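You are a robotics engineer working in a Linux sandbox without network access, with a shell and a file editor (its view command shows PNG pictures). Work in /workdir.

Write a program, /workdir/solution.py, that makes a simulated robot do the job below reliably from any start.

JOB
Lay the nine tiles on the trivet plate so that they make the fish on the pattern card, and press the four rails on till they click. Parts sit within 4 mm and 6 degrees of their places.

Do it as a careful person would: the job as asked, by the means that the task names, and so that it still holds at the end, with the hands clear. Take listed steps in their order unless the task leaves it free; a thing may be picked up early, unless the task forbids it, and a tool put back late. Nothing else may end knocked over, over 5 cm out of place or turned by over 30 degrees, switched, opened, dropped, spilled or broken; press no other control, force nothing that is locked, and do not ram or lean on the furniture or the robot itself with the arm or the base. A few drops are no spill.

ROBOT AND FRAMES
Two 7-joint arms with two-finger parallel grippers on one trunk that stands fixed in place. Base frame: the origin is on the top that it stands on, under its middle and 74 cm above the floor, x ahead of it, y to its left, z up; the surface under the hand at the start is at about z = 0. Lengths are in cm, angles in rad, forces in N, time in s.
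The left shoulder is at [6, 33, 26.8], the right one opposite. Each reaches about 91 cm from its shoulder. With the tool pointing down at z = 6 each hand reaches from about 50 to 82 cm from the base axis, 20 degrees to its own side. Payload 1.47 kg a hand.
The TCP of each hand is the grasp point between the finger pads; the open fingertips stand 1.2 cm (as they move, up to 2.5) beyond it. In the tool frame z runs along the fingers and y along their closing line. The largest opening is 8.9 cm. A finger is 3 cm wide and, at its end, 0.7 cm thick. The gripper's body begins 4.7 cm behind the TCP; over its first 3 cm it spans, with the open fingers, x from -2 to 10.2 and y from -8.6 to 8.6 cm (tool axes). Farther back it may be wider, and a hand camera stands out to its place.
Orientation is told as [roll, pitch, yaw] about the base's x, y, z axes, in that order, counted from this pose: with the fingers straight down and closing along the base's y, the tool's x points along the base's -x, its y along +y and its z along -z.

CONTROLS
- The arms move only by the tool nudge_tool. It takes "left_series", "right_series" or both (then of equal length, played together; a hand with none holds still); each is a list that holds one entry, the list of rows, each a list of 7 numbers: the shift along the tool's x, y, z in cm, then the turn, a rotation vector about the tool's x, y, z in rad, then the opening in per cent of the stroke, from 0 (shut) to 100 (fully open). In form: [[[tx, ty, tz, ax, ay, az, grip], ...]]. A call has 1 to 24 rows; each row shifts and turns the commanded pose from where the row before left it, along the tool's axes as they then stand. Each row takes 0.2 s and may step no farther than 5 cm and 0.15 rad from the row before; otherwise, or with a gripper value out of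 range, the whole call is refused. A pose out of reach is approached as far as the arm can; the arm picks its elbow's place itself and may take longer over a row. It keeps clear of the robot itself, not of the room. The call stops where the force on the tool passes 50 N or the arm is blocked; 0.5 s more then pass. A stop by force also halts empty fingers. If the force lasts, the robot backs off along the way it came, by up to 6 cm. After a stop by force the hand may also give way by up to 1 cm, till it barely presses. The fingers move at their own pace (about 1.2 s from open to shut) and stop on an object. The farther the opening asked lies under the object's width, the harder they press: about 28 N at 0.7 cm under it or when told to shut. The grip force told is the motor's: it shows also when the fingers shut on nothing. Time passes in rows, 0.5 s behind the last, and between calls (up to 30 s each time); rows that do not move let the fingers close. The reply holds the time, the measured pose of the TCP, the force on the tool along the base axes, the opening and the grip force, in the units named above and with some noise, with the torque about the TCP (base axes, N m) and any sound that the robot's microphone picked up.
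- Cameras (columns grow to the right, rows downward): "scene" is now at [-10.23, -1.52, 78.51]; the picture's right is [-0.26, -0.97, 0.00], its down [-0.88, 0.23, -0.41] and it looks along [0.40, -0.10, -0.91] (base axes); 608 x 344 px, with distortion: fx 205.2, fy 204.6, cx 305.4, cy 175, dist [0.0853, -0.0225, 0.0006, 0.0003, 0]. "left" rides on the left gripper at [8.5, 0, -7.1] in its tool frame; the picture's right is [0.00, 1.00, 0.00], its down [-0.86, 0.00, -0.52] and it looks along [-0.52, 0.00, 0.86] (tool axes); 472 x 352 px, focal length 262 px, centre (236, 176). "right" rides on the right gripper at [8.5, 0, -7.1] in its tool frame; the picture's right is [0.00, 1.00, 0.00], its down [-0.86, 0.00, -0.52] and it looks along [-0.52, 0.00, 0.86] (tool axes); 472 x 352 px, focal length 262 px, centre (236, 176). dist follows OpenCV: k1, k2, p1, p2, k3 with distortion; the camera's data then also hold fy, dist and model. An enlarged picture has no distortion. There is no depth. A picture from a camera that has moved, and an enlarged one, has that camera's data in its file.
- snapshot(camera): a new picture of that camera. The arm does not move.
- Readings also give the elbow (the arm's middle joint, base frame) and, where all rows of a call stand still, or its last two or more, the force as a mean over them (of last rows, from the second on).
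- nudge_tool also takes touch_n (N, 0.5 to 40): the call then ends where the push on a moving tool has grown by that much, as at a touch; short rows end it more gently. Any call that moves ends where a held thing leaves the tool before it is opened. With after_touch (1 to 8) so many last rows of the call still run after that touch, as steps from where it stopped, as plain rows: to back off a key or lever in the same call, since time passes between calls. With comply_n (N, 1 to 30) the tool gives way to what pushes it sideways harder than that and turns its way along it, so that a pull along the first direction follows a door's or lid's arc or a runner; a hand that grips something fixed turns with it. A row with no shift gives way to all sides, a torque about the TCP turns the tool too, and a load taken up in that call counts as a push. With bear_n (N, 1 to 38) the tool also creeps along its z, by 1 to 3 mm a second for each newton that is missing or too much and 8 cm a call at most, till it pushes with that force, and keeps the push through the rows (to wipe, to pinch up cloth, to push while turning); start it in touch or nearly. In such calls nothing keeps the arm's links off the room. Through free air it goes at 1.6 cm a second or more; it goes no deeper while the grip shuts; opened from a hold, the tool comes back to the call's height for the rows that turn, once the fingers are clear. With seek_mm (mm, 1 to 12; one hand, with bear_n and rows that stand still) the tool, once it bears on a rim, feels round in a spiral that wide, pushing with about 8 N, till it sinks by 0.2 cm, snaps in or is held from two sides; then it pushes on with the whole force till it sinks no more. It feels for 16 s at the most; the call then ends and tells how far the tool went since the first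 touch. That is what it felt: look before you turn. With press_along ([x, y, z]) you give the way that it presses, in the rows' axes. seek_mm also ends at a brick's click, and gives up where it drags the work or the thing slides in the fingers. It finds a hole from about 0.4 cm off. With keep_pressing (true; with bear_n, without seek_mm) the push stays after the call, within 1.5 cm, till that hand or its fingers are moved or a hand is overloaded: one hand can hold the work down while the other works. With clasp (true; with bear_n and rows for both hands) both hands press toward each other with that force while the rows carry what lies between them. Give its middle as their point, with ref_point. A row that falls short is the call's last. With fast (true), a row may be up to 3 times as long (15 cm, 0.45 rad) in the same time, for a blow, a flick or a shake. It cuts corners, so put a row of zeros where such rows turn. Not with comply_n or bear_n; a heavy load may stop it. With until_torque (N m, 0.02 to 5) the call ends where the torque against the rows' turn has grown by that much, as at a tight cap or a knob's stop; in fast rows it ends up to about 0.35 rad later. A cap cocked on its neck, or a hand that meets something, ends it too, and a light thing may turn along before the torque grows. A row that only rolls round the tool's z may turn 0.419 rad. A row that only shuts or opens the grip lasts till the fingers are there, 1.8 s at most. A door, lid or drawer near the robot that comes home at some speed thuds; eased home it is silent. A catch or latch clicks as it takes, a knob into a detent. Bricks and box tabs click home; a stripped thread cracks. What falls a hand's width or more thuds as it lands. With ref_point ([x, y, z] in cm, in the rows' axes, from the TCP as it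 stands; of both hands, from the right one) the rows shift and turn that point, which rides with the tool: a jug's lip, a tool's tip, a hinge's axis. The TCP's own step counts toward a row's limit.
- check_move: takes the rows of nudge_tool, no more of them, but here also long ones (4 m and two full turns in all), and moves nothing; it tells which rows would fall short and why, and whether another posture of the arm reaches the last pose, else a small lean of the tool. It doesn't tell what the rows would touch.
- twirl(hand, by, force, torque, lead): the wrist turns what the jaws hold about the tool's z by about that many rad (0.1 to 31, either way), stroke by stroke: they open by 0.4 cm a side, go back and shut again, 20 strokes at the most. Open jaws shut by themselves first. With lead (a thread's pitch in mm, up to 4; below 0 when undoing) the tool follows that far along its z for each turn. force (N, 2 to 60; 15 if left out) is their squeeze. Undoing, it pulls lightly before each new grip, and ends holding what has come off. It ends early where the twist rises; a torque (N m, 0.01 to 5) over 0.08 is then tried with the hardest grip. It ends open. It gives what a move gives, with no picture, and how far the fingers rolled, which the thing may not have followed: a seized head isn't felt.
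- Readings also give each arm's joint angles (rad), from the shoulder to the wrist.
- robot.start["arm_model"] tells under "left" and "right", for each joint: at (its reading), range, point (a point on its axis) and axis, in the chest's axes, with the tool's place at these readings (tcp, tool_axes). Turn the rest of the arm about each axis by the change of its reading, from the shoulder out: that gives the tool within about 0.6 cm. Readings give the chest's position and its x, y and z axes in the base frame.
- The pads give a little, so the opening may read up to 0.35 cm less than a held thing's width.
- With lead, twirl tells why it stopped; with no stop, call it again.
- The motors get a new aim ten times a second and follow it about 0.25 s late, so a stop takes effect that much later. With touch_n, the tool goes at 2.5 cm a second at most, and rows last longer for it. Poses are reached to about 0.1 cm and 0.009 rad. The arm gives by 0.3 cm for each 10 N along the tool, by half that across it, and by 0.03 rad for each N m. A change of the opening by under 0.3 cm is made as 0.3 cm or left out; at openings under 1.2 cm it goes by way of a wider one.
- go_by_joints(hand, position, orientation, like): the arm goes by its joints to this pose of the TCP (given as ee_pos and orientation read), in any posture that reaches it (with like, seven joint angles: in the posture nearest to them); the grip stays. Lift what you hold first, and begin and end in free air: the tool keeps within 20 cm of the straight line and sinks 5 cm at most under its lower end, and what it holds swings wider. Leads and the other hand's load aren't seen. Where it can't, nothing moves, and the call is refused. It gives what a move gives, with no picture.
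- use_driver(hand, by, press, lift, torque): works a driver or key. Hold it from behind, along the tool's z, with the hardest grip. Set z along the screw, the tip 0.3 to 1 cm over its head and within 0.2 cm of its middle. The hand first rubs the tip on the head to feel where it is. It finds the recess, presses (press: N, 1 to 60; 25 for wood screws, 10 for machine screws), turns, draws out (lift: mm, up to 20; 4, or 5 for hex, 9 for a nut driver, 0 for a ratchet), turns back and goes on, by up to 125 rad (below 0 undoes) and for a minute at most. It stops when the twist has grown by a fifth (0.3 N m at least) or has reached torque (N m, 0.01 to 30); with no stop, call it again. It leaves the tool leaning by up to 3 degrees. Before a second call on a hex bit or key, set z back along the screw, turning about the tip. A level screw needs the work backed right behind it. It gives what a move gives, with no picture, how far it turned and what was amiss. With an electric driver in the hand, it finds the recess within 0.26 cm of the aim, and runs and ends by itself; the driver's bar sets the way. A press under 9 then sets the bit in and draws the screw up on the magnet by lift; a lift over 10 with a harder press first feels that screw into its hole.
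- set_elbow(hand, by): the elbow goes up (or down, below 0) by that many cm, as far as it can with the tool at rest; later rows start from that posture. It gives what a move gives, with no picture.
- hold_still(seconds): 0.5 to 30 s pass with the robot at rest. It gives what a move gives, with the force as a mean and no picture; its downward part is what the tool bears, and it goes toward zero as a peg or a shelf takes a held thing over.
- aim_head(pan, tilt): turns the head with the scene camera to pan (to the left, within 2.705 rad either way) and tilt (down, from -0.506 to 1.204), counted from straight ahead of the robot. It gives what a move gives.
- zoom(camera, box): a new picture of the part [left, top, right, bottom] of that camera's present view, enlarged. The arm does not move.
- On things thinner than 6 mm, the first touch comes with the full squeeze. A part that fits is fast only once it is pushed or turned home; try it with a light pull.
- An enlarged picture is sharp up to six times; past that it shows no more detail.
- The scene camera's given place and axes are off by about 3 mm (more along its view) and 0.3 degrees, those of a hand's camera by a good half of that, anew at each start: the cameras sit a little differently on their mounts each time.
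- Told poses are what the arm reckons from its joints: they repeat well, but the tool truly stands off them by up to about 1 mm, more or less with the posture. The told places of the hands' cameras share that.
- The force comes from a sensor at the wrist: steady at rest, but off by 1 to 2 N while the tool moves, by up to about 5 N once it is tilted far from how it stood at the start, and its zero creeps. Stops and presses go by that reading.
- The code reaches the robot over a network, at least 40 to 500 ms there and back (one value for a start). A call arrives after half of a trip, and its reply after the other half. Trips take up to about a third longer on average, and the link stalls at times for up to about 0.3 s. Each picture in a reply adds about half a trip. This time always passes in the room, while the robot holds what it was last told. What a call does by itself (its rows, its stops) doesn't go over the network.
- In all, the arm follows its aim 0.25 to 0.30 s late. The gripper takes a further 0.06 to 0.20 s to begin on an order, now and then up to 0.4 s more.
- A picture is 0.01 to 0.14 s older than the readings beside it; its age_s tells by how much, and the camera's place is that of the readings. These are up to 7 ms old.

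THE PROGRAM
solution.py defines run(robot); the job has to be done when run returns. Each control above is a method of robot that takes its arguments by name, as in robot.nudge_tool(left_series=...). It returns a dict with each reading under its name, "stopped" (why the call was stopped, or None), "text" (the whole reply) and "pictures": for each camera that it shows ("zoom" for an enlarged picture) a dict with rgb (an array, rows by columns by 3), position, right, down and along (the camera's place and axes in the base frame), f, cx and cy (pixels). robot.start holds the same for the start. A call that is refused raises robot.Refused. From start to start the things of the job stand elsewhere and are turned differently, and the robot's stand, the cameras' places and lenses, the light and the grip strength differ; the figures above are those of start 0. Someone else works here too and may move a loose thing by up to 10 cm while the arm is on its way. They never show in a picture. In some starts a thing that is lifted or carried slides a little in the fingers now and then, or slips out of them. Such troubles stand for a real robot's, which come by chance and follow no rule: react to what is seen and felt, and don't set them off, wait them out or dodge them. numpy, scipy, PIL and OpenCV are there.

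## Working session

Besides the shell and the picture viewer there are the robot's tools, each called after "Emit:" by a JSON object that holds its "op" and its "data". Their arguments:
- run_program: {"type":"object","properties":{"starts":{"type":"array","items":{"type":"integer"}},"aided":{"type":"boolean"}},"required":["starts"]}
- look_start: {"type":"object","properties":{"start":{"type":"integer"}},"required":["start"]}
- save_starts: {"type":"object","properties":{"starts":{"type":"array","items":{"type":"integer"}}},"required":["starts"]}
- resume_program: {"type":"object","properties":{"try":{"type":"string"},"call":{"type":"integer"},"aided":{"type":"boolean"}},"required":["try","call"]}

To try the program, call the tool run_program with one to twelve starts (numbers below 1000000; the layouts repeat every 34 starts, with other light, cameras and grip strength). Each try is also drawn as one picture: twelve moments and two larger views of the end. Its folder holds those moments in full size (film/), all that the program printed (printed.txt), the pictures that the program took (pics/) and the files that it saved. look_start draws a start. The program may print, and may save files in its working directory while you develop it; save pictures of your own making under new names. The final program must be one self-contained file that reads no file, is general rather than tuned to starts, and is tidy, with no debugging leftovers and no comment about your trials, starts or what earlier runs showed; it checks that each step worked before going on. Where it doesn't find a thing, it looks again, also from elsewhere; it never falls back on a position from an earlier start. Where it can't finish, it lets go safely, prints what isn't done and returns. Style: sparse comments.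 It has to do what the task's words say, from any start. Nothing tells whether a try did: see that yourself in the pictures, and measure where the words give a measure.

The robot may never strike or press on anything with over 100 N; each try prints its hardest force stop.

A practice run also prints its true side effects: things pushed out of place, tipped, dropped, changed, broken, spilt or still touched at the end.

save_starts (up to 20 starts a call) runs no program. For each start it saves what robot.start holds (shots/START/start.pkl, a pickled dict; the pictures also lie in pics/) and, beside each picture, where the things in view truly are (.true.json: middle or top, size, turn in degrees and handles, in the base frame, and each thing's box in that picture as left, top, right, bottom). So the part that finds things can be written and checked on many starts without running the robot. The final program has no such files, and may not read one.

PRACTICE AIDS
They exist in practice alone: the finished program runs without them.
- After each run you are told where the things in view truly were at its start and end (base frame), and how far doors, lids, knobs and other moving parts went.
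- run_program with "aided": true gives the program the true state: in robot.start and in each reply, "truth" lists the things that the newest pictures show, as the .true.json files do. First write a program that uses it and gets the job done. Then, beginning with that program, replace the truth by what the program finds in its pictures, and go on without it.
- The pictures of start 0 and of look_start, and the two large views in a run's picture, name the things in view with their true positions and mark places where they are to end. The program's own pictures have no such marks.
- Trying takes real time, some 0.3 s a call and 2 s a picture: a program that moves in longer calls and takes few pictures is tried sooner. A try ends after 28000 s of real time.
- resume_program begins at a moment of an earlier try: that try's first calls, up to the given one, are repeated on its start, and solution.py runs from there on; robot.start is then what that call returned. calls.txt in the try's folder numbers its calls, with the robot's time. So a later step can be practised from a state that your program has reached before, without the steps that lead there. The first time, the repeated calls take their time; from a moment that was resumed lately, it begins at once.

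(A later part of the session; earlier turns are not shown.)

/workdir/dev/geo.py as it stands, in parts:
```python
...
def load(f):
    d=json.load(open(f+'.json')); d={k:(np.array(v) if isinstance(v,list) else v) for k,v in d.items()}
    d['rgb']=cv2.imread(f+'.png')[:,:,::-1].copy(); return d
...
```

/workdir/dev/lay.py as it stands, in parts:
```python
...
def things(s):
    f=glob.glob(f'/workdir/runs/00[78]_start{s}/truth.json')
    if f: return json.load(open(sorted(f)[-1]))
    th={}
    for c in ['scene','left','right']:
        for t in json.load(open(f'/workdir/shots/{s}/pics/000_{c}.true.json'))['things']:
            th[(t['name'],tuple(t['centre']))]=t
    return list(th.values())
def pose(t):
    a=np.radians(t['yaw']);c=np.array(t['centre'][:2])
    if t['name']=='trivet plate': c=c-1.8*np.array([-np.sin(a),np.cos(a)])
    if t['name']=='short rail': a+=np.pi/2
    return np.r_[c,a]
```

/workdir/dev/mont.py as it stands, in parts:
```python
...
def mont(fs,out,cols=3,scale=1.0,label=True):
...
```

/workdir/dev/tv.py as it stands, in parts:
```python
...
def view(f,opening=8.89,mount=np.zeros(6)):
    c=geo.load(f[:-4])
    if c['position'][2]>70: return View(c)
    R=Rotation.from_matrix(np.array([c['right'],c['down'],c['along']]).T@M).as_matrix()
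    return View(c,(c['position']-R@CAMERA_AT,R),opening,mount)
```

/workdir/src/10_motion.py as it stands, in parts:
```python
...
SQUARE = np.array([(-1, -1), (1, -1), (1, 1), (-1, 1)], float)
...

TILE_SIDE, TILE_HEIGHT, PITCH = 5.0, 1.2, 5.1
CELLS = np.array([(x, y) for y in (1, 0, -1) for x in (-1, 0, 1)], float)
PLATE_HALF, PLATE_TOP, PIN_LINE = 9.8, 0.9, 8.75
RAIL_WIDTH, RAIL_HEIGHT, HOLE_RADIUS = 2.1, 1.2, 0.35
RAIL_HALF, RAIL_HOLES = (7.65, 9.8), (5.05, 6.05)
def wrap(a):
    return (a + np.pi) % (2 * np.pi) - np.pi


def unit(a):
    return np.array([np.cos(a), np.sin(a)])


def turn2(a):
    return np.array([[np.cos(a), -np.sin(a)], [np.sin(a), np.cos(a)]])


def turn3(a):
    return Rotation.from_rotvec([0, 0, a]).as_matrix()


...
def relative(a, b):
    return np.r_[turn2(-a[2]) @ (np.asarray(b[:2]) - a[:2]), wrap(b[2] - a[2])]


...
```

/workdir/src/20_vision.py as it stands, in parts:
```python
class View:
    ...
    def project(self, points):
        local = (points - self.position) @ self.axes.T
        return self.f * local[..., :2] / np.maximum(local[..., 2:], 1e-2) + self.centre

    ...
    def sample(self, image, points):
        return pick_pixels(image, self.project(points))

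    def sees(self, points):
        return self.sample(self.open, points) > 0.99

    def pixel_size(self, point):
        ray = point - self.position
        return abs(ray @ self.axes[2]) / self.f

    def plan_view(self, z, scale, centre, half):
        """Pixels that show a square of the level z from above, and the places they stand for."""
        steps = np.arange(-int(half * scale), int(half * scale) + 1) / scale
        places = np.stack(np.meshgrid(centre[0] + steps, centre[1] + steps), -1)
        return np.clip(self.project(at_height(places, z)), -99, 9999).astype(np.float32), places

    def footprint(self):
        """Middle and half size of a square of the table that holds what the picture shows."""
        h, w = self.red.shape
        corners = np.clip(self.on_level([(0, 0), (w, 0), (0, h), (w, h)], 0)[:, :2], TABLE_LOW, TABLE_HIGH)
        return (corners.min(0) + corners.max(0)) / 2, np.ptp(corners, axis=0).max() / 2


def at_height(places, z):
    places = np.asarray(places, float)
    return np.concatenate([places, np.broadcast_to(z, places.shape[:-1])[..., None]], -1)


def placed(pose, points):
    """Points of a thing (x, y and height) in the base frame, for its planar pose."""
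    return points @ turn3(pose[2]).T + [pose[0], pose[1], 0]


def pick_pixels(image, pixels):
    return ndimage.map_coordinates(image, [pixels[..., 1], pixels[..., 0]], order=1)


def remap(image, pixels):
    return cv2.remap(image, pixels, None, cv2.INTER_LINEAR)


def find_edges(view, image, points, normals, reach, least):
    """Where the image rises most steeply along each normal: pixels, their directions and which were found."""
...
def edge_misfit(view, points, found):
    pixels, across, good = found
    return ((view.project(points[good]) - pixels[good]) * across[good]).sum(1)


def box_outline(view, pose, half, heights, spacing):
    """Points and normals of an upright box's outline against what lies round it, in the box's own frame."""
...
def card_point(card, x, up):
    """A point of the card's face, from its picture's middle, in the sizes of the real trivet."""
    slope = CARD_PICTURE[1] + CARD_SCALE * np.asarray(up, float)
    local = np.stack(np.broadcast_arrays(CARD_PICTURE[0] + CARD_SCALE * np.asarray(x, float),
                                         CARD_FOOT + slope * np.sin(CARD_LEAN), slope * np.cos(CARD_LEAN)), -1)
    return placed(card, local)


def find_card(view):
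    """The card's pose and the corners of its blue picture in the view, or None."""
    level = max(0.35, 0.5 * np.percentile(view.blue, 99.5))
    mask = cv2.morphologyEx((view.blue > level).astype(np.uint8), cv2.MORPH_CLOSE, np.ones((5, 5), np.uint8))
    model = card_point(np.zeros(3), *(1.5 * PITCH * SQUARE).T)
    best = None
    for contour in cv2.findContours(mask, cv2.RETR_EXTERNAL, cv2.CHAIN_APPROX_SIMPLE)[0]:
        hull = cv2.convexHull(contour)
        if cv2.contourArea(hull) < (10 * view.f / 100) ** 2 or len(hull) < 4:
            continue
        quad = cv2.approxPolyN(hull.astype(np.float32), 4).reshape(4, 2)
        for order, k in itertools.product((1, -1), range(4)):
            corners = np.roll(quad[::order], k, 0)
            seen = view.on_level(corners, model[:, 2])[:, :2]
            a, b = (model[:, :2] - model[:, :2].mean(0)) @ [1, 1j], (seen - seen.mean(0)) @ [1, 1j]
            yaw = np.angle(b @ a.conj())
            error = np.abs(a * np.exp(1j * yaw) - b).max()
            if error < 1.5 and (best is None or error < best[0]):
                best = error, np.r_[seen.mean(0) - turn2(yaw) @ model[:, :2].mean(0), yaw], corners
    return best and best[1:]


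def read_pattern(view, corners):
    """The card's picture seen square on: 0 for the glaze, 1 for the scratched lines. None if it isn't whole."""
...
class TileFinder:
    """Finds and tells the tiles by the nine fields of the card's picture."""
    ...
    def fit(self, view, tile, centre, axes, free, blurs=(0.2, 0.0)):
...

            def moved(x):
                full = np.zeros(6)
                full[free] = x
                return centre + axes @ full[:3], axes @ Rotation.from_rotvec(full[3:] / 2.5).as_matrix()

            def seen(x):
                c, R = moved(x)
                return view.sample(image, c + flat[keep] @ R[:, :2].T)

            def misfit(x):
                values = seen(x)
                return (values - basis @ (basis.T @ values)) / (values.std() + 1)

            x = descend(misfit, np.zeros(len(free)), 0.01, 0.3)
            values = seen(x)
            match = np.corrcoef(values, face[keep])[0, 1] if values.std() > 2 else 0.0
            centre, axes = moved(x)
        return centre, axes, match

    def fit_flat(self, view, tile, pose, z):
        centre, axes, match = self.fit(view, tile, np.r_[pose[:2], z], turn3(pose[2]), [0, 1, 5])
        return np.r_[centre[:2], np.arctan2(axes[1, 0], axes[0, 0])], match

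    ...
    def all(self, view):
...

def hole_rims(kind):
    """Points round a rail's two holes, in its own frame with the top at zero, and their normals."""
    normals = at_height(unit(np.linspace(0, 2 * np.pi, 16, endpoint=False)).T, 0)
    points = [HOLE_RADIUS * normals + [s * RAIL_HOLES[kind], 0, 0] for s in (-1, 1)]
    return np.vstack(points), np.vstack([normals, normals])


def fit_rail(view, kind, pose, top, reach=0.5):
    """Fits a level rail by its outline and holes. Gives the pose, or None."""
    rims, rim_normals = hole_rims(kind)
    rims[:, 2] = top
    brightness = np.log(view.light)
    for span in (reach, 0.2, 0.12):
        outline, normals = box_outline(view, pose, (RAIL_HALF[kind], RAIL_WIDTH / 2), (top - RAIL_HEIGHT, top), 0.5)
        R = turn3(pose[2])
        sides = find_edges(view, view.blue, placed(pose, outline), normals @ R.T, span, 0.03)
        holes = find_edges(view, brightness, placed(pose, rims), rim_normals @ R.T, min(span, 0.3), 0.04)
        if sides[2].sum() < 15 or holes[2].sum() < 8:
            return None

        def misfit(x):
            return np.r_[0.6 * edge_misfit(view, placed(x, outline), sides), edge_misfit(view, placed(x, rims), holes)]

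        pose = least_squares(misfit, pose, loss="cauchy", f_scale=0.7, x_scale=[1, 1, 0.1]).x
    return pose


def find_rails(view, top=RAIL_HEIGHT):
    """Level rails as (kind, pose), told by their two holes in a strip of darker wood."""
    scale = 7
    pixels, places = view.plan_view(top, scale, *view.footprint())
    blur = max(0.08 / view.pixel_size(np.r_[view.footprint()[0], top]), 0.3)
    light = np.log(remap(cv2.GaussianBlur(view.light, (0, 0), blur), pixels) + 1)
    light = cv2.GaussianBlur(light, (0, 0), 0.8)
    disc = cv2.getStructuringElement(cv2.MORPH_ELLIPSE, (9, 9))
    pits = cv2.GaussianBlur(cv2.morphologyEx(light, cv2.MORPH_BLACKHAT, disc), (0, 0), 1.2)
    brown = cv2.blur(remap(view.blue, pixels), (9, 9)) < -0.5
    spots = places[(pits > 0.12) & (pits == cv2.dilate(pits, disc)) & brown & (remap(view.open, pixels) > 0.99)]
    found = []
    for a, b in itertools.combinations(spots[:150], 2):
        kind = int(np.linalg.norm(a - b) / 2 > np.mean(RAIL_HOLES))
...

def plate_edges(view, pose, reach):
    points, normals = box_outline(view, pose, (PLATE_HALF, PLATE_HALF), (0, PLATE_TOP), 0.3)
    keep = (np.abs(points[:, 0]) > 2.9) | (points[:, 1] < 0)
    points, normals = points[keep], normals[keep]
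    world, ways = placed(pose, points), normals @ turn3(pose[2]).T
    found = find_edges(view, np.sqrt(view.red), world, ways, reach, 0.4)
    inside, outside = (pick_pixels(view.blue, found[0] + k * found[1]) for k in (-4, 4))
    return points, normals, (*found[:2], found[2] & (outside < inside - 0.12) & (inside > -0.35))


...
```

```bash
cd /workdir; cat tmp/t5.py; cat dev/e4.py dev/tv.py dev/lay.py dev/mont.py; ls dev tmp runs; ls runs/008_start5 runs/008_start5/pics
```

```text
exec(open('dev/tv.py').read())
pats=[]
for d in sorted(glob.glob('runs/008_*'))+['runs/007_start1','runs/007_start3']:
    s=int(d.split('start')[1]);T=lay.things(s)
    Z=sorted(glob.glob(d+'/pics/*zoom.png'));Hs=[f for f in sorted(glob.glob(d+'/pics/*t.png')) if '/000_' not in f]
    tc=lay.pose([t for t in T if 'card' in t['name']][0]);tp=lay.pose([t for t in T if 'plate' in t['name']][0])
    r=find_card(view(Z[0]));v=view(Z[-1]);r2=find_card(v)
    pat=read_pattern(v,r2[1]) if r2 else None
    print(s,'card',r and relative(tc,r[0])*[1,1,57.3],r2 and relative(tc,r2[0])*[1,1,57.3],pat is not None)
    if pat is None: continue
    pats.append(pat);tf=TileFinder(pat);t0=time.time()
    tiles=[lay.pose(t) for t in T if 'tile' in t['name']];rails=[(int('long' in t['name']),lay.pose(t)) for t in T if 'rail' in t['name']]
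    ids={};ms=[];es=[];rs=set();er=[];pl=[]
    for f in Z[1:5]+Hs:
        v=view(f)
        for k,p,m in tf.all(v):
            i=np.argmin([np.linalg.norm(p[:2]-t[:2]) for t in tiles]);e=relative(tiles[i],p)*[1,1,57.3]
            if np.abs(e).max()>2.5: print('  BAD tile',f,k,p,m,e)
            else: ids.setdefault(i,set()).add(k);ms.append(m);es.append(e)
        for k,p in find_rails(v):
            i=np.argmin([np.linalg.norm(p[:2]-t[1][:2]) for t in rails]);e=relative(rails[i][1],p);e[2]=wrap(2*e[2])/2*57.3
            if np.abs(e).max()>2 or k!=rails[i][0]: print('  BAD rail',f,k,p)
            else: rs.add(i);er.append(e)
        r=find_plate(v)
        if r: pl.append((relative(tp,r[0])*[1,1,57.3],bool(r[1])))
    print('   tiles',len(ids),len(set.union(*ids.values())),'minmatch %.2f'%min(ms),np.abs(es).max(0),'rails',len(rs),np.abs(er).max(0),'plate',*[f'{a}{b}' for a,b in pl],'%.1fs'%(time.time()-t0))
np.save('tmp/pats.npy',pats)
def run(robot):
    import json,time
    rig=Rig(robot); truth={}
    def note():
        for t in rig.state.get('truth',[]): truth[(t['name'],tuple(t['centre']))]=t
    note()
    c=[t for t in truth.values() if t['name']=='pattern card'][0]
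    rig.call('nudge_tool',**{h+'_series':[[[0,0,-(46-rig.pose(h)[0][2])/6,0,0,0,100]]*6] for h in HANDS})
    rig.call('aim_head',pan=0.0,tilt=1.15)
    rig.call('zoom',camera='scene',box=[152,10,456,182]);note()
    rig.room.card=np.array([*c['centre'][:2],np.radians(c['yaw'])])
    for h in HANDS:
        try: rig.park(h)
        except Setback as e: print('park',h,e)
        print('parked',h,rig.pose(h)[0])
    for b in([100,55,310,174],[298,55,508,174],[100,160,310,279],[298,160,508,279]):
        rig.call('zoom',camera='scene',box=b);note()
    cam=rig.reply['pictures']['zoom']
    d=np.r_[rig.room.card[:2]+turn2(rig.room.card[2])@[0,-3],13]-cam['position']
    u,v=305+205*(d@cam['right'])/(d@cam['along']),175+205*(d@cam['down'])/(d@cam['along'])
    rig.call('zoom',camera='scene',box=[int(u-75),max(0,int(v-45)),int(u+75),max(0,int(v-45))+85])
    for h in HANDS:
        arm=rig.room.arms[h];o=np.sign(arm.base[1])
        for az,r in((45,36),(90,32)):
            t=arm.base+r*unit(o*np.radians(az))
            poses=[]
            for yaw in np.radians([0,90,180,270])+o*np.radians(az):
                R=tool_axes(yaw,CAMERA_TILT);poses.append((np.r_[t,44]-R@CAMERA_AT,R))
            q=rig.best_posture(h,poses,5)
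            if q is None: print('no view',h,az);continue
            try: rig.travel(h,q); rig.call('snapshot',camera=h);note()
            except Setback as e: print('view',h,e)
        try: rig.park(h)
        except Setback as e: print('park',h,e)
    print('found',len(truth))
    json.dump(list(truth.values()),open('truth.json','w'))
import sys,glob,time,json
sys.path.insert(0,'dev');import geo,mont,lay
exec(open('src/10_motion.py').read()+open('src/20_vision.py').read())
np.set_printoptions(precision=2,suppress=True,linewidth=150)
M=np.array([[0,1,0],[-.856,0,-.517],[-.517,0,.856]])
def view(f,opening=8.89,mount=np.zeros(6)):
    c=geo.load(f[:-4])
    if c['position'][2]>70: return View(c)
    R=Rotation.from_matrix(np.array([c['right'],c['down'],c['along']]).T@M).as_matrix()
    return View(c,(c['position']-R@CAMERA_AT,R),opening,mount)
import json,glob,os,pickle,numpy as np
def things(s):
    f=glob.glob(f'/workdir/runs/00[78]_start{s}/truth.json')
    if f: return json.load(open(sorted(f)[-1]))
    th={}
    for c in ['scene','left','right']:
        for t in json.load(open(f'/workdir/shots/{s}/pics/000_{c}.true.json'))['things']:
            th[(t['name'],tuple(t['centre']))]=t
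    return list(th.values())
def pose(t):
    a=np.radians(t['yaw']);c=np.array(t['centre'][:2])
    if t['name']=='trivet plate': c=c-1.8*np.array([-np.sin(a),np.cos(a)])
    if t['name']=='short rail': a+=np.pi/2
    return np.r_[c,a]
import sys,cv2,numpy as np
def mont(fs,out,cols=3,scale=1.0,label=True):
    ims=[cv2.imread(f) if isinstance(f,str) else f for f in fs]
    H=max(i.shape[0] for i in ims);W=max(i.shape[1] for i in ims)
    o=[]
    for f,i in zip(fs,ims):
        c=np.zeros((H,W,3),np.uint8);c[:i.shape[0],:i.shape[1]]=i
        c=cv2.resize(c,None,fx=scale,fy=scale,interpolation=cv2.INTER_AREA if scale<1 else cv2.INTER_CUBIC)
        if label and isinstance(f,str): cv2.putText(c,f.split('/')[-1][:-4],(3,12),0,0.4,(0,255,255),1)
        o.append(c)
    while len(o)%cols:o.append(o[0]*0)
    cv2.imwrite(out,np.vstack([np.hstack(o[i:i+cols]) for i in range(0,len(o),cols)]))
if __name__=='__main__':
    mont(sys.argv[4:],sys.argv[1],int(sys.argv[2]),float(sys.argv[3]))
dev:
base.py
e1.py
e2.py
e3.py
e4.py
geo.py
kin.py
lay.py
layouts.py
maps.py
mont.py
tv.py

runs:
002_start1
004_start4
005_start4
006_start4
007_start0
007_start1
007_start3
008_start0
008_start12
008_start15
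008_start19
008_start21
008_start25
008_start26
008_start27
008_start28
008_start5
008_start7
008_start9

tmp:
a.py
m.png
maps0.png
maps1.png
pats.npy
sc.png
t1.py
t2.py
t3.py
t4.py
t5.py
runs/008_start5:
calls.txt
film
film.png
pics
printed.txt
solution.py
truth.json

runs/008_start5/pics:
000_left.json
000_left.png
000_right.json
000_right.png
000_scene.json
000_scene.png
003_zoom.json
003_zoom.png
008_zoom.json
008_zoom.png
009_zoom.json
009_zoom.png
010_zoom.json
010_zoom.png
011_zoom.json
011_zoom.png
013_zoom.json
013_zoom.png
015_left.json
015_left.png
018_left.json
018_left.png
021_right.json
021_right.png
024_right.json
024_right.png
```

View /workdir/start0/pics/000_scene.png

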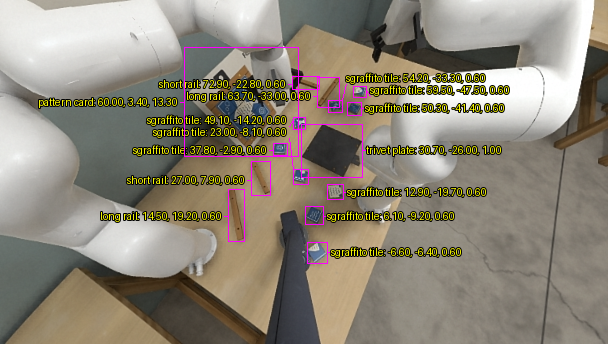

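```bash
cd /workdir; python dev/mont.py tmp/m.png 2 1.0 runs/008_start5/pics/{003,013,008,009,010,011}_zoom.png; python -c "
import cv2;print(cv2.imread('tmp/m.png').shape, cv2.imread('runs/008_start5/pics/008_zoom.png').shape)"; ls runs/004_start4/pics runs/005_start4/pics runs/006_start4/pics | grep png | tr '\n' ' '
```

```text
(1038, 1216, 3) (346, 608, 3)
000_left.png 000_right.png 000_scene.png 001_zoom.png 004_right.png 005_zoom.png 008_right.png 009_zoom.png 011_right.png 014_right.png 016_zoom.png 018_zoom.png 019_zoom.png 021_scene.png 022_zoom.png 000_left.png 000_right.png 000_scene.png 063_right.png 065_right.png 068_right.png 070_right.png 072_right.png 074_right.png 077_right.png 079_left.png 081_left.png 084_left.png 000_left.png 000_right.png 000_scene.png 009_zoom.png 011_zoom.png 014_zoom.png 016_zoom.png 019_zoom.png 020_left.png 023_left.png 024_left.png 028_right.png 
```

View /workdir/tmp/m.png

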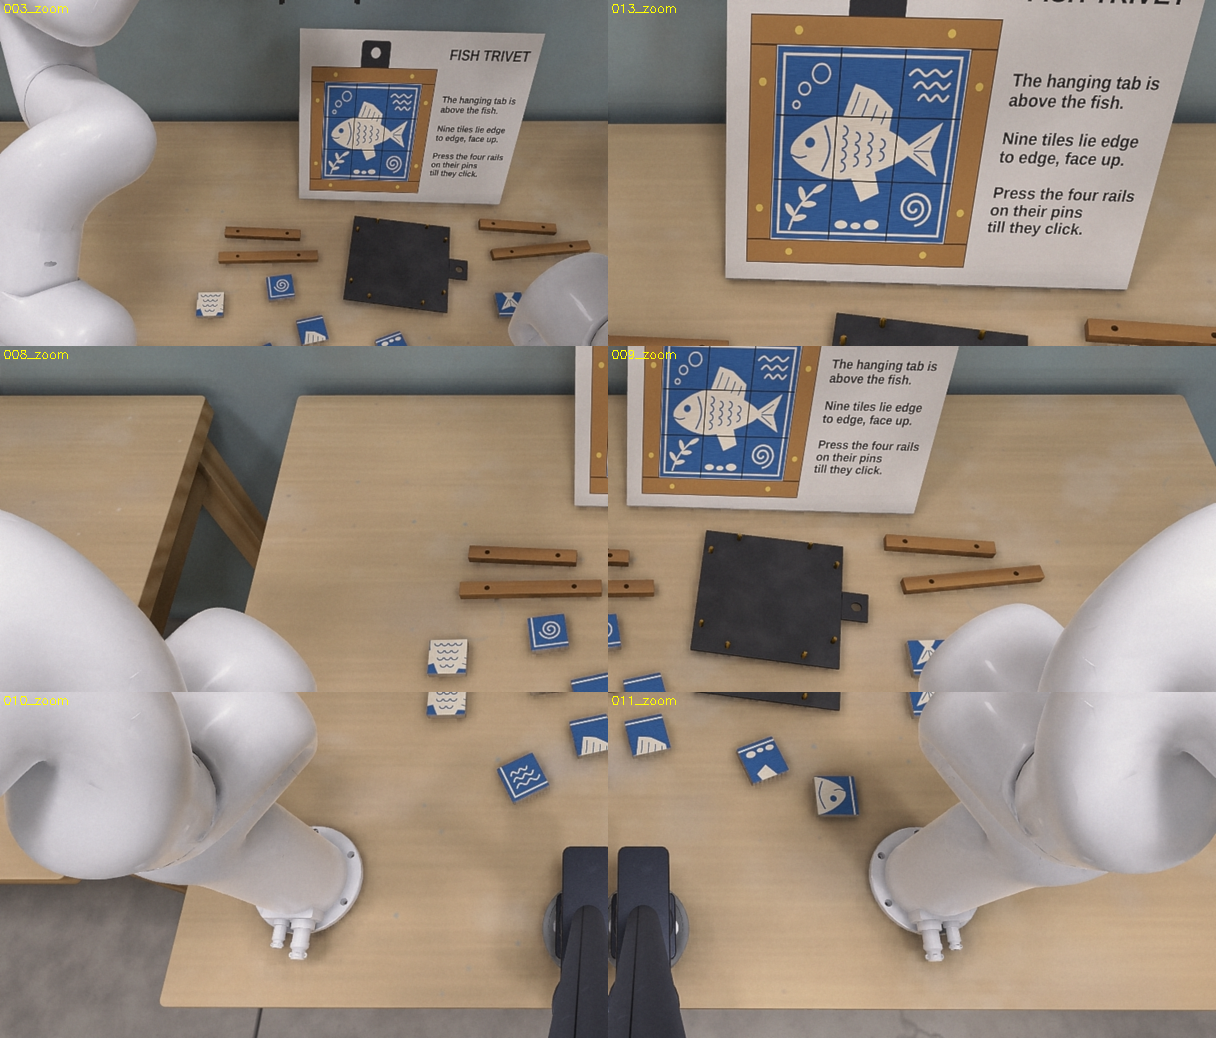

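```bash
cd /workdir; python - <<'E'
import re
s=open('src/20_vision.py').read()
s=s.replace('''    mask = cv2.morphologyEx((view.blue > level).astype(np.uint8), cv2.MORPH_CLOSE, np.ones((5, 5), np.uint8))
    model = card_point''','''    gap = 2 * int(view.f / 250) + 3
    mask = cv2.morphologyEx((view.blue > level).astype(np.uint8), cv2.MORPH_CLOSE, np.ones((gap, gap), np.uint8))
    model = card_point''')
open('src/20_vision.py','w').write(s)
E
cat > tmp/t6.py <<'E'
exec(open('dev/tv.py').read())
ims=[]
for d in sorted(glob.glob('runs/008_*'))+['runs/007_start1','runs/007_start3']:
    s=int(d.split('start')[1]);T=lay.things(s)
    Z=sorted(glob.glob(d+'/pics/*zoom.png'))
    tc=lay.pose([t for t in T if 'card' in t['name']][0])
    for f in (Z[0],Z[-1]):
        v=view(f);r=find_card(v)
        print(s,round(v.f),r and relative(tc,r[0])*[1,1,57.3],r and read_pattern(v,r[1]) is not None,np.percentile(v.blue,99.5).round(2),end=' | ')
        if r is None: ims+=[cv2.imread(f),cv2.cvtColor(np.uint8(np.clip(v.blue*150+60,0,255)),cv2.COLOR_GRAY2BGR)]
    print()
if ims: mont.mont(ims,'tmp/m.png',2,0.7)
E
python tmp/t6.py
```

```text
0 426 [0.18 0.88 1.56] False 0.86 | 0 844 [0.32 0.57 0.59] True 0.91 | 
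12 572 [-0.21 -0.72 -2.04] True 0.98 | 12 1142 None None 1.01 | 
15 469 [0.3  0.97 0.06] False 0.84 | 15 945 [0.22 0.51 0.04] True 0.89 | 
19 482 [-0.06  0.4   1.13] False 0.94 | 19 967 [ 0.09  0.13 -0.03] True 0.98 | 
21 582 [-0.42  0.09 -0.07] True 0.9 | 21 1174 None None 0.91 | 
25 436 [-0.44 -1.48  0.26] True 0.92 | 25 865 [-0.44 -1.51 -0.21] True 0.95 | 
26 527 [-0.46 -0.32  0.79] True 0.85 | 26 1056 None None 0.88 | 
27 554 [-0.29 -0.9   1.96] False 0.77 | 27 1110 None None 0.79 | 
28 509 [0.11 0.19 0.44] True 0.99 | 28 1018 [ 0.13  0.28 -0.91] True 1.02 | 
5 462 [0.48 0.51 0.11] False 0.93 | 5 925 [0.47 0.03 0.02] True 0.95 | 
7 455 [ 0.73  0.36 -1.28] False 0.96 | 7 908 [ 0.66  0.06 -0.11] True 1.0 | 
9 551 [-0.19 -0.42 -0.34] True 0.94 | 9 1100 [-0.06 -0.23 -0.02] True 0.98 | 
1 427 None None 0.86 | 1 974 [ 1.39 -0.83 -1.42] True 0.94 | 
3 454 [-0.77 -0.64 -0.37] True 0.97 | 3 1042 [-0.75 -0.69 -0.26] True 1.04 | 
```

View /workdir/tmp/m.png

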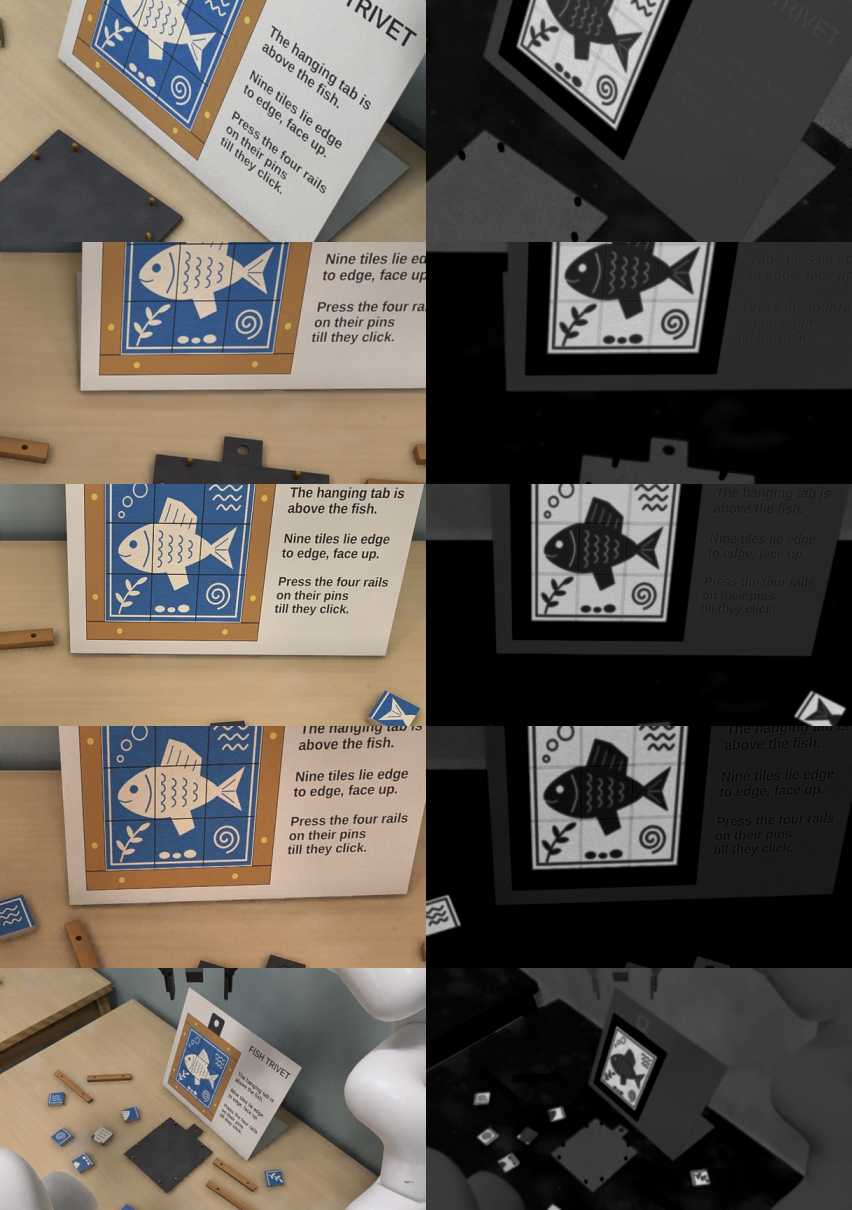

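```bash
cd /workdir; python - <<'E'
import pickle,numpy as np,json
np.set_printoptions(precision=3,suppress=True,linewidth=170)
for s in range(0,34,3):
    d=pickle.load(open(f'shots/{s}/start.pkl','rb'));p=d['pictures']['scene']
    print(s,p['rgb'].shape,np.array(p['position']),p['f'],p.get('fy'),p['cx'],p['cy'],p.get('dist'),p.get('model'),d['pictures']['left']['f'],d['pictures']['left']['rgb'].shape,d['pictures']['left']['cx'])
print(d.keys());print(d['arm_model']['left']['range'])
for f in('003','008','013'):print(json.load(open(f'runs/008_start5/pics/{f}_zoom.json')))
print(json.load(open(f'runs/008_start5/pics/000_scene.json')))
E
cat runs/008_start5/calls.txt | cut -c1-150 | head -14
```

```text
0 (344, 608, 3) [-10.23  -1.52  78.51] 205.2 204.6 305.4 175.0 [ 0.085 -0.022  0.001  0.     0.   ] radial 261.5 (352, 472, 3) 236.0
3 (344, 608, 3) [-10.41   2.7   78.73] 219.6 218.9 305.4 175.0 [ 0.085 -0.022  0.001  0.     0.   ] radial 261.5 (352, 472, 3) 236.0
6 (344, 608, 3) [-9.58 -2.07 79.24] 277.8 276.9 305.4 175.0 [ 0.085 -0.022  0.001  0.     0.   ] radial 261.5 (352, 472, 3) 236.0
9 (344, 608, 3) [-10.07  -2.09  78.79] 269.0 268.2 305.4 175.0 [ 0.085 -0.022  0.001  0.     0.   ] radial 261.5 (352, 472, 3) 236.0
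12 (344, 608, 3) [-9.94  1.52 78.61] 279.9 279.0 305.4 175.0 [ 0.085 -0.022  0.001  0.     0.   ] radial 261.5 (352, 472, 3) 236.0
15 (344, 608, 3) [-10.    -2.84  79.13] 227.4 226.7 305.4 175.0 [ 0.085 -0.022  0.001  0.     0.   ] radial 261.5 (352, 472, 3) 236.0
18 (344, 608, 3) [-9.08  1.33 79.57] 271.1 270.3 305.4 175.0 [ 0.085 -0.022  0.001  0.     0.   ] radial 261.5 (352, 472, 3) 236.0
21 (344, 608, 3) [-10.03  -2.08  78.82] 285.0 284.1 305.4 175.0 [ 0.085 -0.022  0.001  0.     0.   ] radial 261.5 (352, 472, 3) 236.0
24 (344, 608, 3) [-9.41 -1.29 79.2 ] 227.8 227.1 305.4 175.0 [ 0.085 -0.022  0.001  0.     0.   ] radial 261.5 (352, 472, 3) 236.0
27 (344, 608, 3) [-10.14  -1.56  78.59] 270.6 269.7 305.4 175.0 [ 0.085 -0.022  0.001  0.     0.   ] radial 261.5 (352, 472, 3) 236.0
30 (344, 608, 3) [-10.09  -2.78  79.02] 244.3 243.5 305.4 175.0 [ 0.085 -0.022  0.001  0.     0.   ] radial 261.5 (352, 472, 3) 236.0
33 (344, 608, 3) [-9.96 -1.03 78.65] 234.7 234.0 305.4 175.0 [ 0.085 -0.022  0.001  0.     0.   ] radial 261.5 (352, 472, 3) 236.0
dict_keys(['stopped', 'text', 't', 'left_ee_pos', 'left_orientation', 'left_contact_force', 'left_torque', 'left_opening', 'left_gripper_force', 'left_joint angles', 'left_elbow', 'right_ee_pos', 'right_orientation', 'right_contact_force', 'right_torque', 'right_opening', 'right_gripper_force', 'right_joint angles', 'right_elbow', 'chest position', 'chest axes', 'head pan, tilt', 'pictures', 'arm_model'])
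[[-3.05433, 3.05433], [-2.02458, 2.05949], [-3.05433, 3.05433], [-0.05236, 3.15905], [-3.05433, 3.05433], [-1.65806, 3.10669], [-3.05433, 3.05433]]
{'position': [-10.05, 0.0, 78.49], 'right': [0.0006, -1.0, 0.0], 'down': [-0.9132, -0.0005, -0.4074], 'along': [0.4074, 0.0002, -0.9132], 'f': 461.7, 'cx': 306.7, 'cy': 330.4, 'age_s': 0.03}
{'position': [-10.05, 0.0, 78.49], 'right': [0.0005, -1.0, 0.0], 'down': [-0.9132, -0.0005, -0.4074], 'along': [0.4074, 0.0002, -0.9132], 'f': 660.8, 'cx': 585.9, 'cy': 348.5, 'age_s': 0.053}
{'position': [-10.05, 0.0, 78.49], 'right': [0.0006, -1.0, 0.0], 'down': [-0.9132, -0.0005, -0.4074], 'along': [0.4074, 0.0002, -0.9132], 'f': 924.6, 'cx': 133.1, 'cy': 542.7, 'age_s': 0.049}
{'position': [-10.37, -2.94, 78.84], 'right': [-0.4632, -0.8863, 0.0], 'down': [-0.7878, 0.4118, -0.458], 'along': [0.4059, -0.2121, -0.8889], 'f': 223.5, 'cx': 305.4, 'cy': 175.0, 'fy': 222.8, 'dist': [0.0853, -0.0225, 0.0006, 0.0003, 0], 'model': 'radial', 'age_s': 0.051}
1 2.0 s nudge_tool
2 3.6 s aim_head
3 3.8 s zoom
4 6.6 s go_by_joints
5 8.5 s go_by_joints
6 10.5 s go_by_joints
7 10.7 s zoom
8 11.0 s zoom
9 11.3 s zoom
10 11.7 s zoom
11 12.0 s zoom
12 15.1 s go_by_joints
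13 15.3 s snapshot
14 17.6 s go_by_joints
```

```bash
cd /workdir; cat > tmp/t7.py <<'E'
exec(open('dev/tv.py').read())
ims=[];tot=0;hit=0
for d in sorted(glob.glob('runs/008_*'))+['runs/007_start1','runs/007_start3']:
    s=int(d.split('start')[1]);T=lay.things(s)
    Z=sorted(glob.glob(d+'/pics/*zoom.png'));Hs=[f for f in sorted(glob.glob(d+'/pics/*t.png')) if '/000_' not in f]
    rails=[(int('long' in t['name']),lay.pose(t)) for t in T if 'rail' in t['name']]
    for f in Z[1:5]+Hs:
        v=view(f);F=find_rails(v);im=cv2.imread(f)
        def crop(k,p,txt):
            c=v.project(np.r_[p[:2],1.2]);r=int(12/v.pixel_size(np.r_[p[:2],1.2]))
            a=cv2.getRectSubPix(im,(2*r,2*r),tuple(map(float,c)));a=cv2.resize(a,(200,200),interpolation=cv2.INTER_CUBIC)
            cv2.putText(a,txt+f' {s} '+f.split('/')[-1][:-4],(2,10),0,.35,(0,255,255));ims.append(a)
        for k,p in rails:
            ends=placed(p,np.array([[x*RAIL_HOLES[k],0,1.2] for x in(-1.1,1.1)]))
            if not v.sees(ends).all(): continue
            bl=v.sample(v.blue,placed(p,np.array([[x*RAIL_HOLES[k],0,1.2] for x in(-1.2,-.8,0,.8,1.2)])))
            if bl.max()>-.45: continue
            tot+=1
            if any(kk==k and np.linalg.norm(pp[:2]-p[:2])<2 for kk,pp in F): hit+=1
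            else: crop(k,p,'miss')
        for kk,pp in F:
            if not any(kk==k and np.linalg.norm(pp[:2]-p[:2])<2 and abs(wrap(2*(pp[2]-p[2])))<.08 for k,p in rails): crop(kk,pp,'false%d'%kk)
print(tot,hit,len(ims))
if ims: mont.mont(ims[:30],'tmp/m.png',6)
E
python tmp/t7.py
```

```text
64 59 18
```

View /workdir/tmp/m.png

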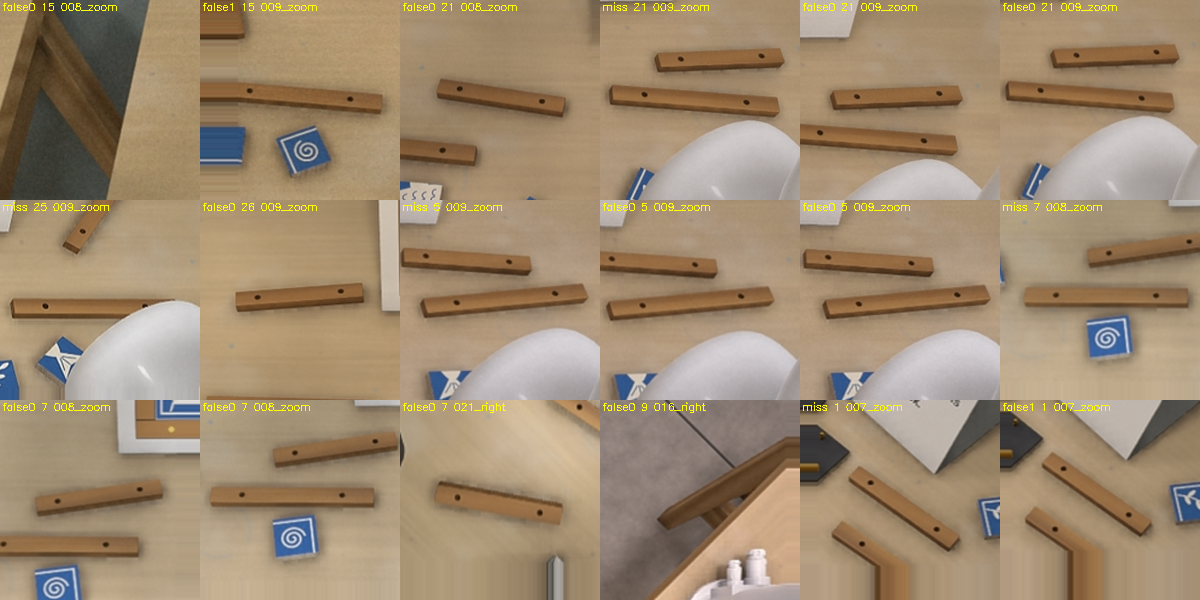

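```bash
cd /workdir; python - <<'E'
s=open('src/20_vision.py').read()
a=s.index('def hole_rims');b=s.index('def plate_edges')
new='''def hole_rims(kind):
    """Points round a rail's two holes, in its own frame with the top at zero, and their normals."""
    normals = at_height(unit(np.linspace(0, 2 * np.pi, 16, endpoint=False)).T, 0)
    points = [HOLE_RADIUS * normals + [s * RAIL_HOLES[kind], 0, 0] for s in (-1, 1)]
    return np.vstack(points), np.vstack([normals, normals])


def fit_rail(view, kind, centre, axes, free, reach=0.5):
    """Fits a rail's top by its outline and holes, as TileFinder.fit does a tile's. Gives centre, axes, match."""
    rims, rim_normals = hole_rims(kind)
    brightness = np.log(view.light)
    for span in (reach, 0.2, 0.12):
        outline, normals = box_outline(view, flat_pose(centre, axes), (RAIL_HALF[kind], RAIL_WIDTH / 2), (-THICKNESS, 0), 0.5)
        sides = find_edges(view, view.blue, centre + outline @ axes.T, normals @ axes.T, span, 0.03)
        holes = find_edges(view, brightness, centre + rims @ axes.T, rim_normals @ axes.T, min(span, 0.3), 0.04)
        if holes[2].sum() < 8:
            return centre, axes, 0.0

        def misfit(x):
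            c, R = displaced(centre, axes, free, x)
            return np.r_[0.3 * edge_misfit(view, c + outline @ R.T, sides), edge_misfit(view, c + rims @ R.T, holes), x]

        x = least_squares(misfit, np.zeros(len(free)), loss="cauchy", f_scale=0.5).x
        centre, axes = displaced(centre, axes, free, x)
    close = np.abs(edge_misfit(view, centre + rims @ axes.T, holes)) < max(0.8, 0.06 / view.pixel_size(centre))
    return centre, axes, close.sum() / len(rims)


def find_rails(view, top=THICKNESS):
    """Level rails as (kind, pose), told by their two holes in a strip of darker wood."""
    scale = 7
    pixels, places = view.plan_view(top, scale, *view.footprint())
    blur = max(0.08 / view.pixel_size(np.r_[view.footprint()[0], top]), 0.3)
    light = np.log(remap(cv2.GaussianBlur(view.light, (0, 0), blur), pixels) + 1)
    xx, xy, yy = (ndimage.gaussian_filter(light, 0.25 * scale, order=o) for o in ((0, 2), (1, 1), (2, 0)))
    pits = (0.25 * scale) ** 2 * (xx + yy - np.hypot(xx - yy, 2 * xy)) / 2
    brown = cv2.blur(remap(view.blue, pixels), (9, 9)) < -0.5
    peaks = (pits > 0.05) & (pits == ndimage.maximum_filter(pits, 9)) & brown & (remap(view.open, pixels) > 0.99)
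    spots = places[peaks][np.argsort(-pits[peaks])][:40]
    found, used = [], set()
    for j, i in ((j, i) for j in range(len(spots)) for i in range(j)):
        along = spots[j] - spots[i]
        kind = int(np.linalg.norm(along) / 2 > np.mean(RAIL_HOLES))
        if abs(np.linalg.norm(along) / 2 - RAIL_HOLES[kind]) > 0.3 or used & {i, j}:
            continue
        pose = np.r_[spots[i] + along / 2, np.arctan2(along[1], along[0])]
        run = np.linspace(-1, 1, 25) * (RAIL_HALF[kind] - 0.5)
        strips = placed(pose, np.stack(np.broadcast_arrays(run, np.array([[0.55], [-0.55], [2.1], [-2.1]]), top), -1))
        seen, blue = view.sees(strips), view.sample(view.blue, strips)
        if seen.all(0).sum() < 10:
            continue
        blue = blue[:, seen.all(0)]
        wood = np.median(blue[:2])
        if np.percentile(np.abs(blue[:2] - wood), 85) < 0.17 and np.percentile(blue[2:].max(0), 20) > wood + 0.25:
            centre, axes, match = fit_rail(view, kind, np.r_[pose[:2], top], turn3(pose[2]), LEVEL)
            if match > 0.7:
                found.append((kind, flat_pose(centre, axes)))
                used |= {i, j}
    return found


'''
s=s[:a]+new+s[b:]
s=s.replace('''def pick_pixels(''','''def flat_pose(centre, axes):
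    return np.r_[centre[:2], np.arctan2(axes[1, 0], axes[0, 0])]


def displaced(centre, axes, free, x):
    """A frame moved along and turned about its own axes; `free` tells which of those six x holds."""
    full = np.zeros(6)
    full[free] = x
    return centre + axes @ full[:3], axes @ Rotation.from_rotvec(full[3:] / 2.5).as_matrix()


def pick_pixels(''',1)
s=s.replace('''            def moved(x):
                full = np.zeros(6)
                full[free] = x
                return centre + axes @ full[:3], axes @ Rotation.from_rotvec(full[3:] / 2.5).as_matrix()

            def seen(x):
                c, R = moved(x)''','''            def seen(x):
                c, R = displaced(centre, axes, free, x)''')
s=s.replace("centre, axes = moved(x)","centre, axes = displaced(centre, axes, free, x)")
s=s.replace('''turn3(pose[2]), [0, 1, 5])
        return np.r_[centre[:2], np.arctan2(axes[1, 0], axes[0, 0])], match''','''turn3(pose[2]), LEVEL)
        return flat_pose(centre, axes), match''')
s=s.replace("TILE_HEIGHT","THICKNESS").replace("if error < 1.5 and","if error < 2.5 and")
open('src/20_vision.py','w').write(s)
m=open('src/10_motion.py').read()
m=m.replace("TILE_SIDE, TILE_HEIGHT, PITCH = 5.0, 1.2, 5.1","LEVEL, ANYHOW = [0, 1, 5], [0, 1, 2, 3, 4, 5]\n\nTHICKNESS, TILE_SIDE, PITCH = 1.2, 5.0, 5.1").replace("RAIL_WIDTH, RAIL_HEIGHT, HOLE_RADIUS = 2.1, 1.2, 0.35","RAIL_WIDTH, HOLE_RADIUS = 2.1, 0.35")
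open('src/10_motion.py','w').write(m)
E
python tmp/t7.py; python tmp/t6.py | grep -c None
```

```text
64 45 19
3
```

View /workdir/tmp/m.png

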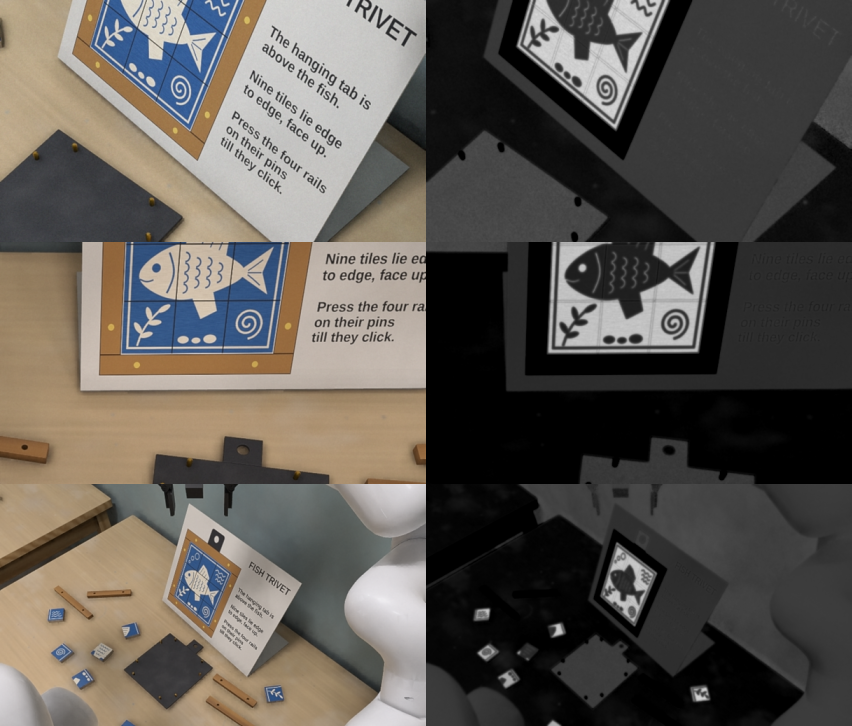

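```bash
cd /workdir; cat > tmp/t8.py <<'E'
src=open('dev/tv.py').read().replace("exec(open('src/10_motion.py').read()+open('src/20_vision.py').read())","")
exec(src)
v=open('src/20_vision.py').read().replace("            if error < 2.5","            print(round(error,2),end=' ')\n            if error < 2.5").replace("            if match > 0.7:","            print('m%.2f'%match,'p%.2f'%np.sort(pits[peaks])[::-1][j],end=' ')\n            if match > 0.7:")
exec(open('src/10_motion.py').read()+v)
f=sorted(glob.glob('runs/007_start1/pics/*zoom.png'))[0];print(find_card(view(f)))
for d in sorted(glob.glob('runs/008_*'))[:8]:
    Z=sorted(glob.glob(d+'/pics/*zoom.png'));Hs=[f for f in sorted(glob.glob(d+'/pics/*t.png')) if '/000_' not in f]
    for f in Z[1:5]+Hs: find_rails(view(f));print('|',end='')
    print()
E
python tmp/t8.py
```

```text
Traceback (most recent call last):
  File "/workdir/tmp/t8.py", line 2, in <module>
    exec(src)
    ~~~~^^^^^
  File "<string>", line 4, in <module>
NameError: name 'np' is not defined
```

```bash
cd /workdir; sed -i '1i import numpy as np' tmp/t8.py; python tmp/t8.py
```

```text
11.38 23.97 20.19 8.81 16.9 17.63 6.36 2.59 None
|m0.94 p0.24 m1.00 p0.21 |m1.00 p0.25 ||||
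m0.53 p0.26 m0.69 p0.22 |||m0.59 p0.27 |||
m0.91 p0.22 |m0.88 p0.25 m0.97 p0.20 |||||m0.69 p0.25 m0.66 p0.18 |m0.81 p0.16 |
m1.00 p0.22 |m0.75 p0.25 m1.00 p0.20 |||||m0.81 p0.30 m0.84 p0.23 ||
m0.97 p0.26 m1.00 p0.24 |m0.72 p0.27 m0.72 p0.24 |||||m0.94 p0.29 m0.91 p0.29 ||
m0.81 p0.30 m0.81 p0.30 |m0.75 p0.24 |||||m0.59 p0.30 m0.69 p0.28 ||
m0.88 p0.29 m0.88 p0.26 |m0.75 p0.30 m0.78 p0.24 |||||m0.66 p0.20 ||
m0.62 p0.29 |m0.66 p0.23 |||m0.75 p0.34 ||m0.72 p0.18 m0.69 p0.16 ||
```

```bash
cd /workdir; python - <<'E'
s=open('src/20_vision.py').read()
s=s.replace('''            error = np.abs(a * np.exp(1j * yaw) - b).max()
            if error < 2.5 and (best is None or error < best[0]):
                best = error, np.r_[seen.mean(0) - turn2(yaw) @ model[:, :2].mean(0), yaw], corners
''','''            if np.abs(a * np.exp(1j * yaw) - b).max() > 5:
                continue
            fit = least_squares(lambda x: (view.project(placed(x, model)) - corners).ravel(),
                                np.r_[seen.mean(0) - turn2(yaw) @ model[:, :2].mean(0), yaw])
            error = np.abs(fit.fun).max() * view.pixel_size(np.r_[seen.mean(0), 12])
            if error < 1.6 and (best is None or error < best[0]):
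                best = error, fit.x, corners
''')
s=s.replace("(pits > 0.05)","(pits > 0.08)").replace("if match > 0.7:","if match > 0.4:")
open('src/20_vision.py','w').write(s)
E
python tmp/t6.py; python tmp/t7.py; python - <<'E'
exec(open('/workdir/dev/tv.py').read())
f=sorted(glob.glob('runs/007_start1/pics/*zoom.png'))[0];v=view(f);r=find_card(v);print(r)
E
```

```text
0 426 [0.23 0.87 1.58] False 0.86 | 0 844 [0.32 0.57 0.59] True 0.91 | 
12 572 [-0.27 -0.73 -1.99] True 0.98 | 12 1142 None None 1.01 | 
15 469 [0.29 1.08 0.56] False 0.84 | 15 945 [0.22 0.52 0.08] True 0.89 | 
19 482 [-0.01  0.35  0.59] False 0.94 | 19 967 [ 0.1   0.13 -0.06] True 0.98 | 
21 582 [-0.42  0.11 -0.06] True 0.9 | 21 1174 None None 0.91 | 
25 436 [-0.43 -1.47  0.22] True 0.92 | 25 865 [-0.44 -1.49 -0.2 ] True 0.95 | 
26 527 [-0.45 -0.31  0.74] True 0.85 | 26 1056 [-0.54 -1.47  0.89] False 0.88 | 
27 554 [-0.26 -0.91  1.77] False 0.77 | 27 1110 [-0.31 -2.6  -0.22] False 0.79 | 
28 509 [0.1  0.22 0.58] True 0.99 | 28 1018 [ 0.12  0.31 -0.74] True 1.02 | 
5 462 [0.48 0.52 0.09] False 0.93 | 5 925 [0.47 0.05 0.05] True 0.95 | 
7 455 [ 0.72  0.4  -1.08] False 0.96 | 7 908 [ 0.66  0.08 -0.07] True 1.0 | 
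9 551 [-0.15 -0.39 -0.15] True 0.94 | 9 1100 [-0.05 -0.23  0.07] True 0.98 | 
1 427 None None 0.86 | 1 974 [ 1.36 -0.86 -1.61] True 0.94 | 
3 454 [-0.76 -0.65 -0.55] True 0.97 | 3 1042 [-0.75 -0.7  -0.36] True 1.04 | 
64 63 1
None
```

```bash
cd /workdir; python - <<'E'
exec(open('/workdir/dev/tv.py').read())
f=sorted(glob.glob('runs/007_start1/pics/*zoom.png'))[0];v=view(f)
level = max(0.35, 0.5 * np.percentile(v.blue, 99.5));gap = 2 * int(v.f / 250) + 3
mask = cv2.morphologyEx((v.blue > level).astype(np.uint8), cv2.MORPH_CLOSE, np.ones((gap, gap), np.uint8))
im=cv2.imread(f);c=max(cv2.findContours(mask, cv2.RETR_EXTERNAL, cv2.CHAIN_APPROX_SIMPLE)[0],key=cv2.contourArea)
q=cv2.approxPolyN(cv2.convexHull(c).astype(np.float32),4).reshape(4,2);print(q)
tc=lay.pose([t for t in lay.things(1) if 'card' in t['name']][0])
m=v.project(card_point(tc,*(1.5*PITCH*SQUARE).T));print(m)
big=cv2.resize(im,None,fx=4,fy=4,interpolation=cv2.INTER_CUBIC);mk=cv2.cvtColor(cv2.resize(mask*255,None,fx=4,fy=4,interpolation=0),cv2.COLOR_GRAY2BGR)
for b in(big,mk):
    cv2.polylines(b,[np.int32(q*4+2)],1,(0,0,255));cv2.polylines(b,[np.int32(m*4+2)],1,(0,255,0))
cv2.imwrite('tmp/m.png',np.hstack([big[250:750,900:1450],mk[250:750,900:1450]]))
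E
```

```text
[[328.11 126.76]
 [296.51 197.32]
 [251.76 158.16]
 [273.15  89.05]]
[[245.6  155.46]
 [296.74 199.19]
 [328.8  120.43]
 [269.05  75.69]]
```

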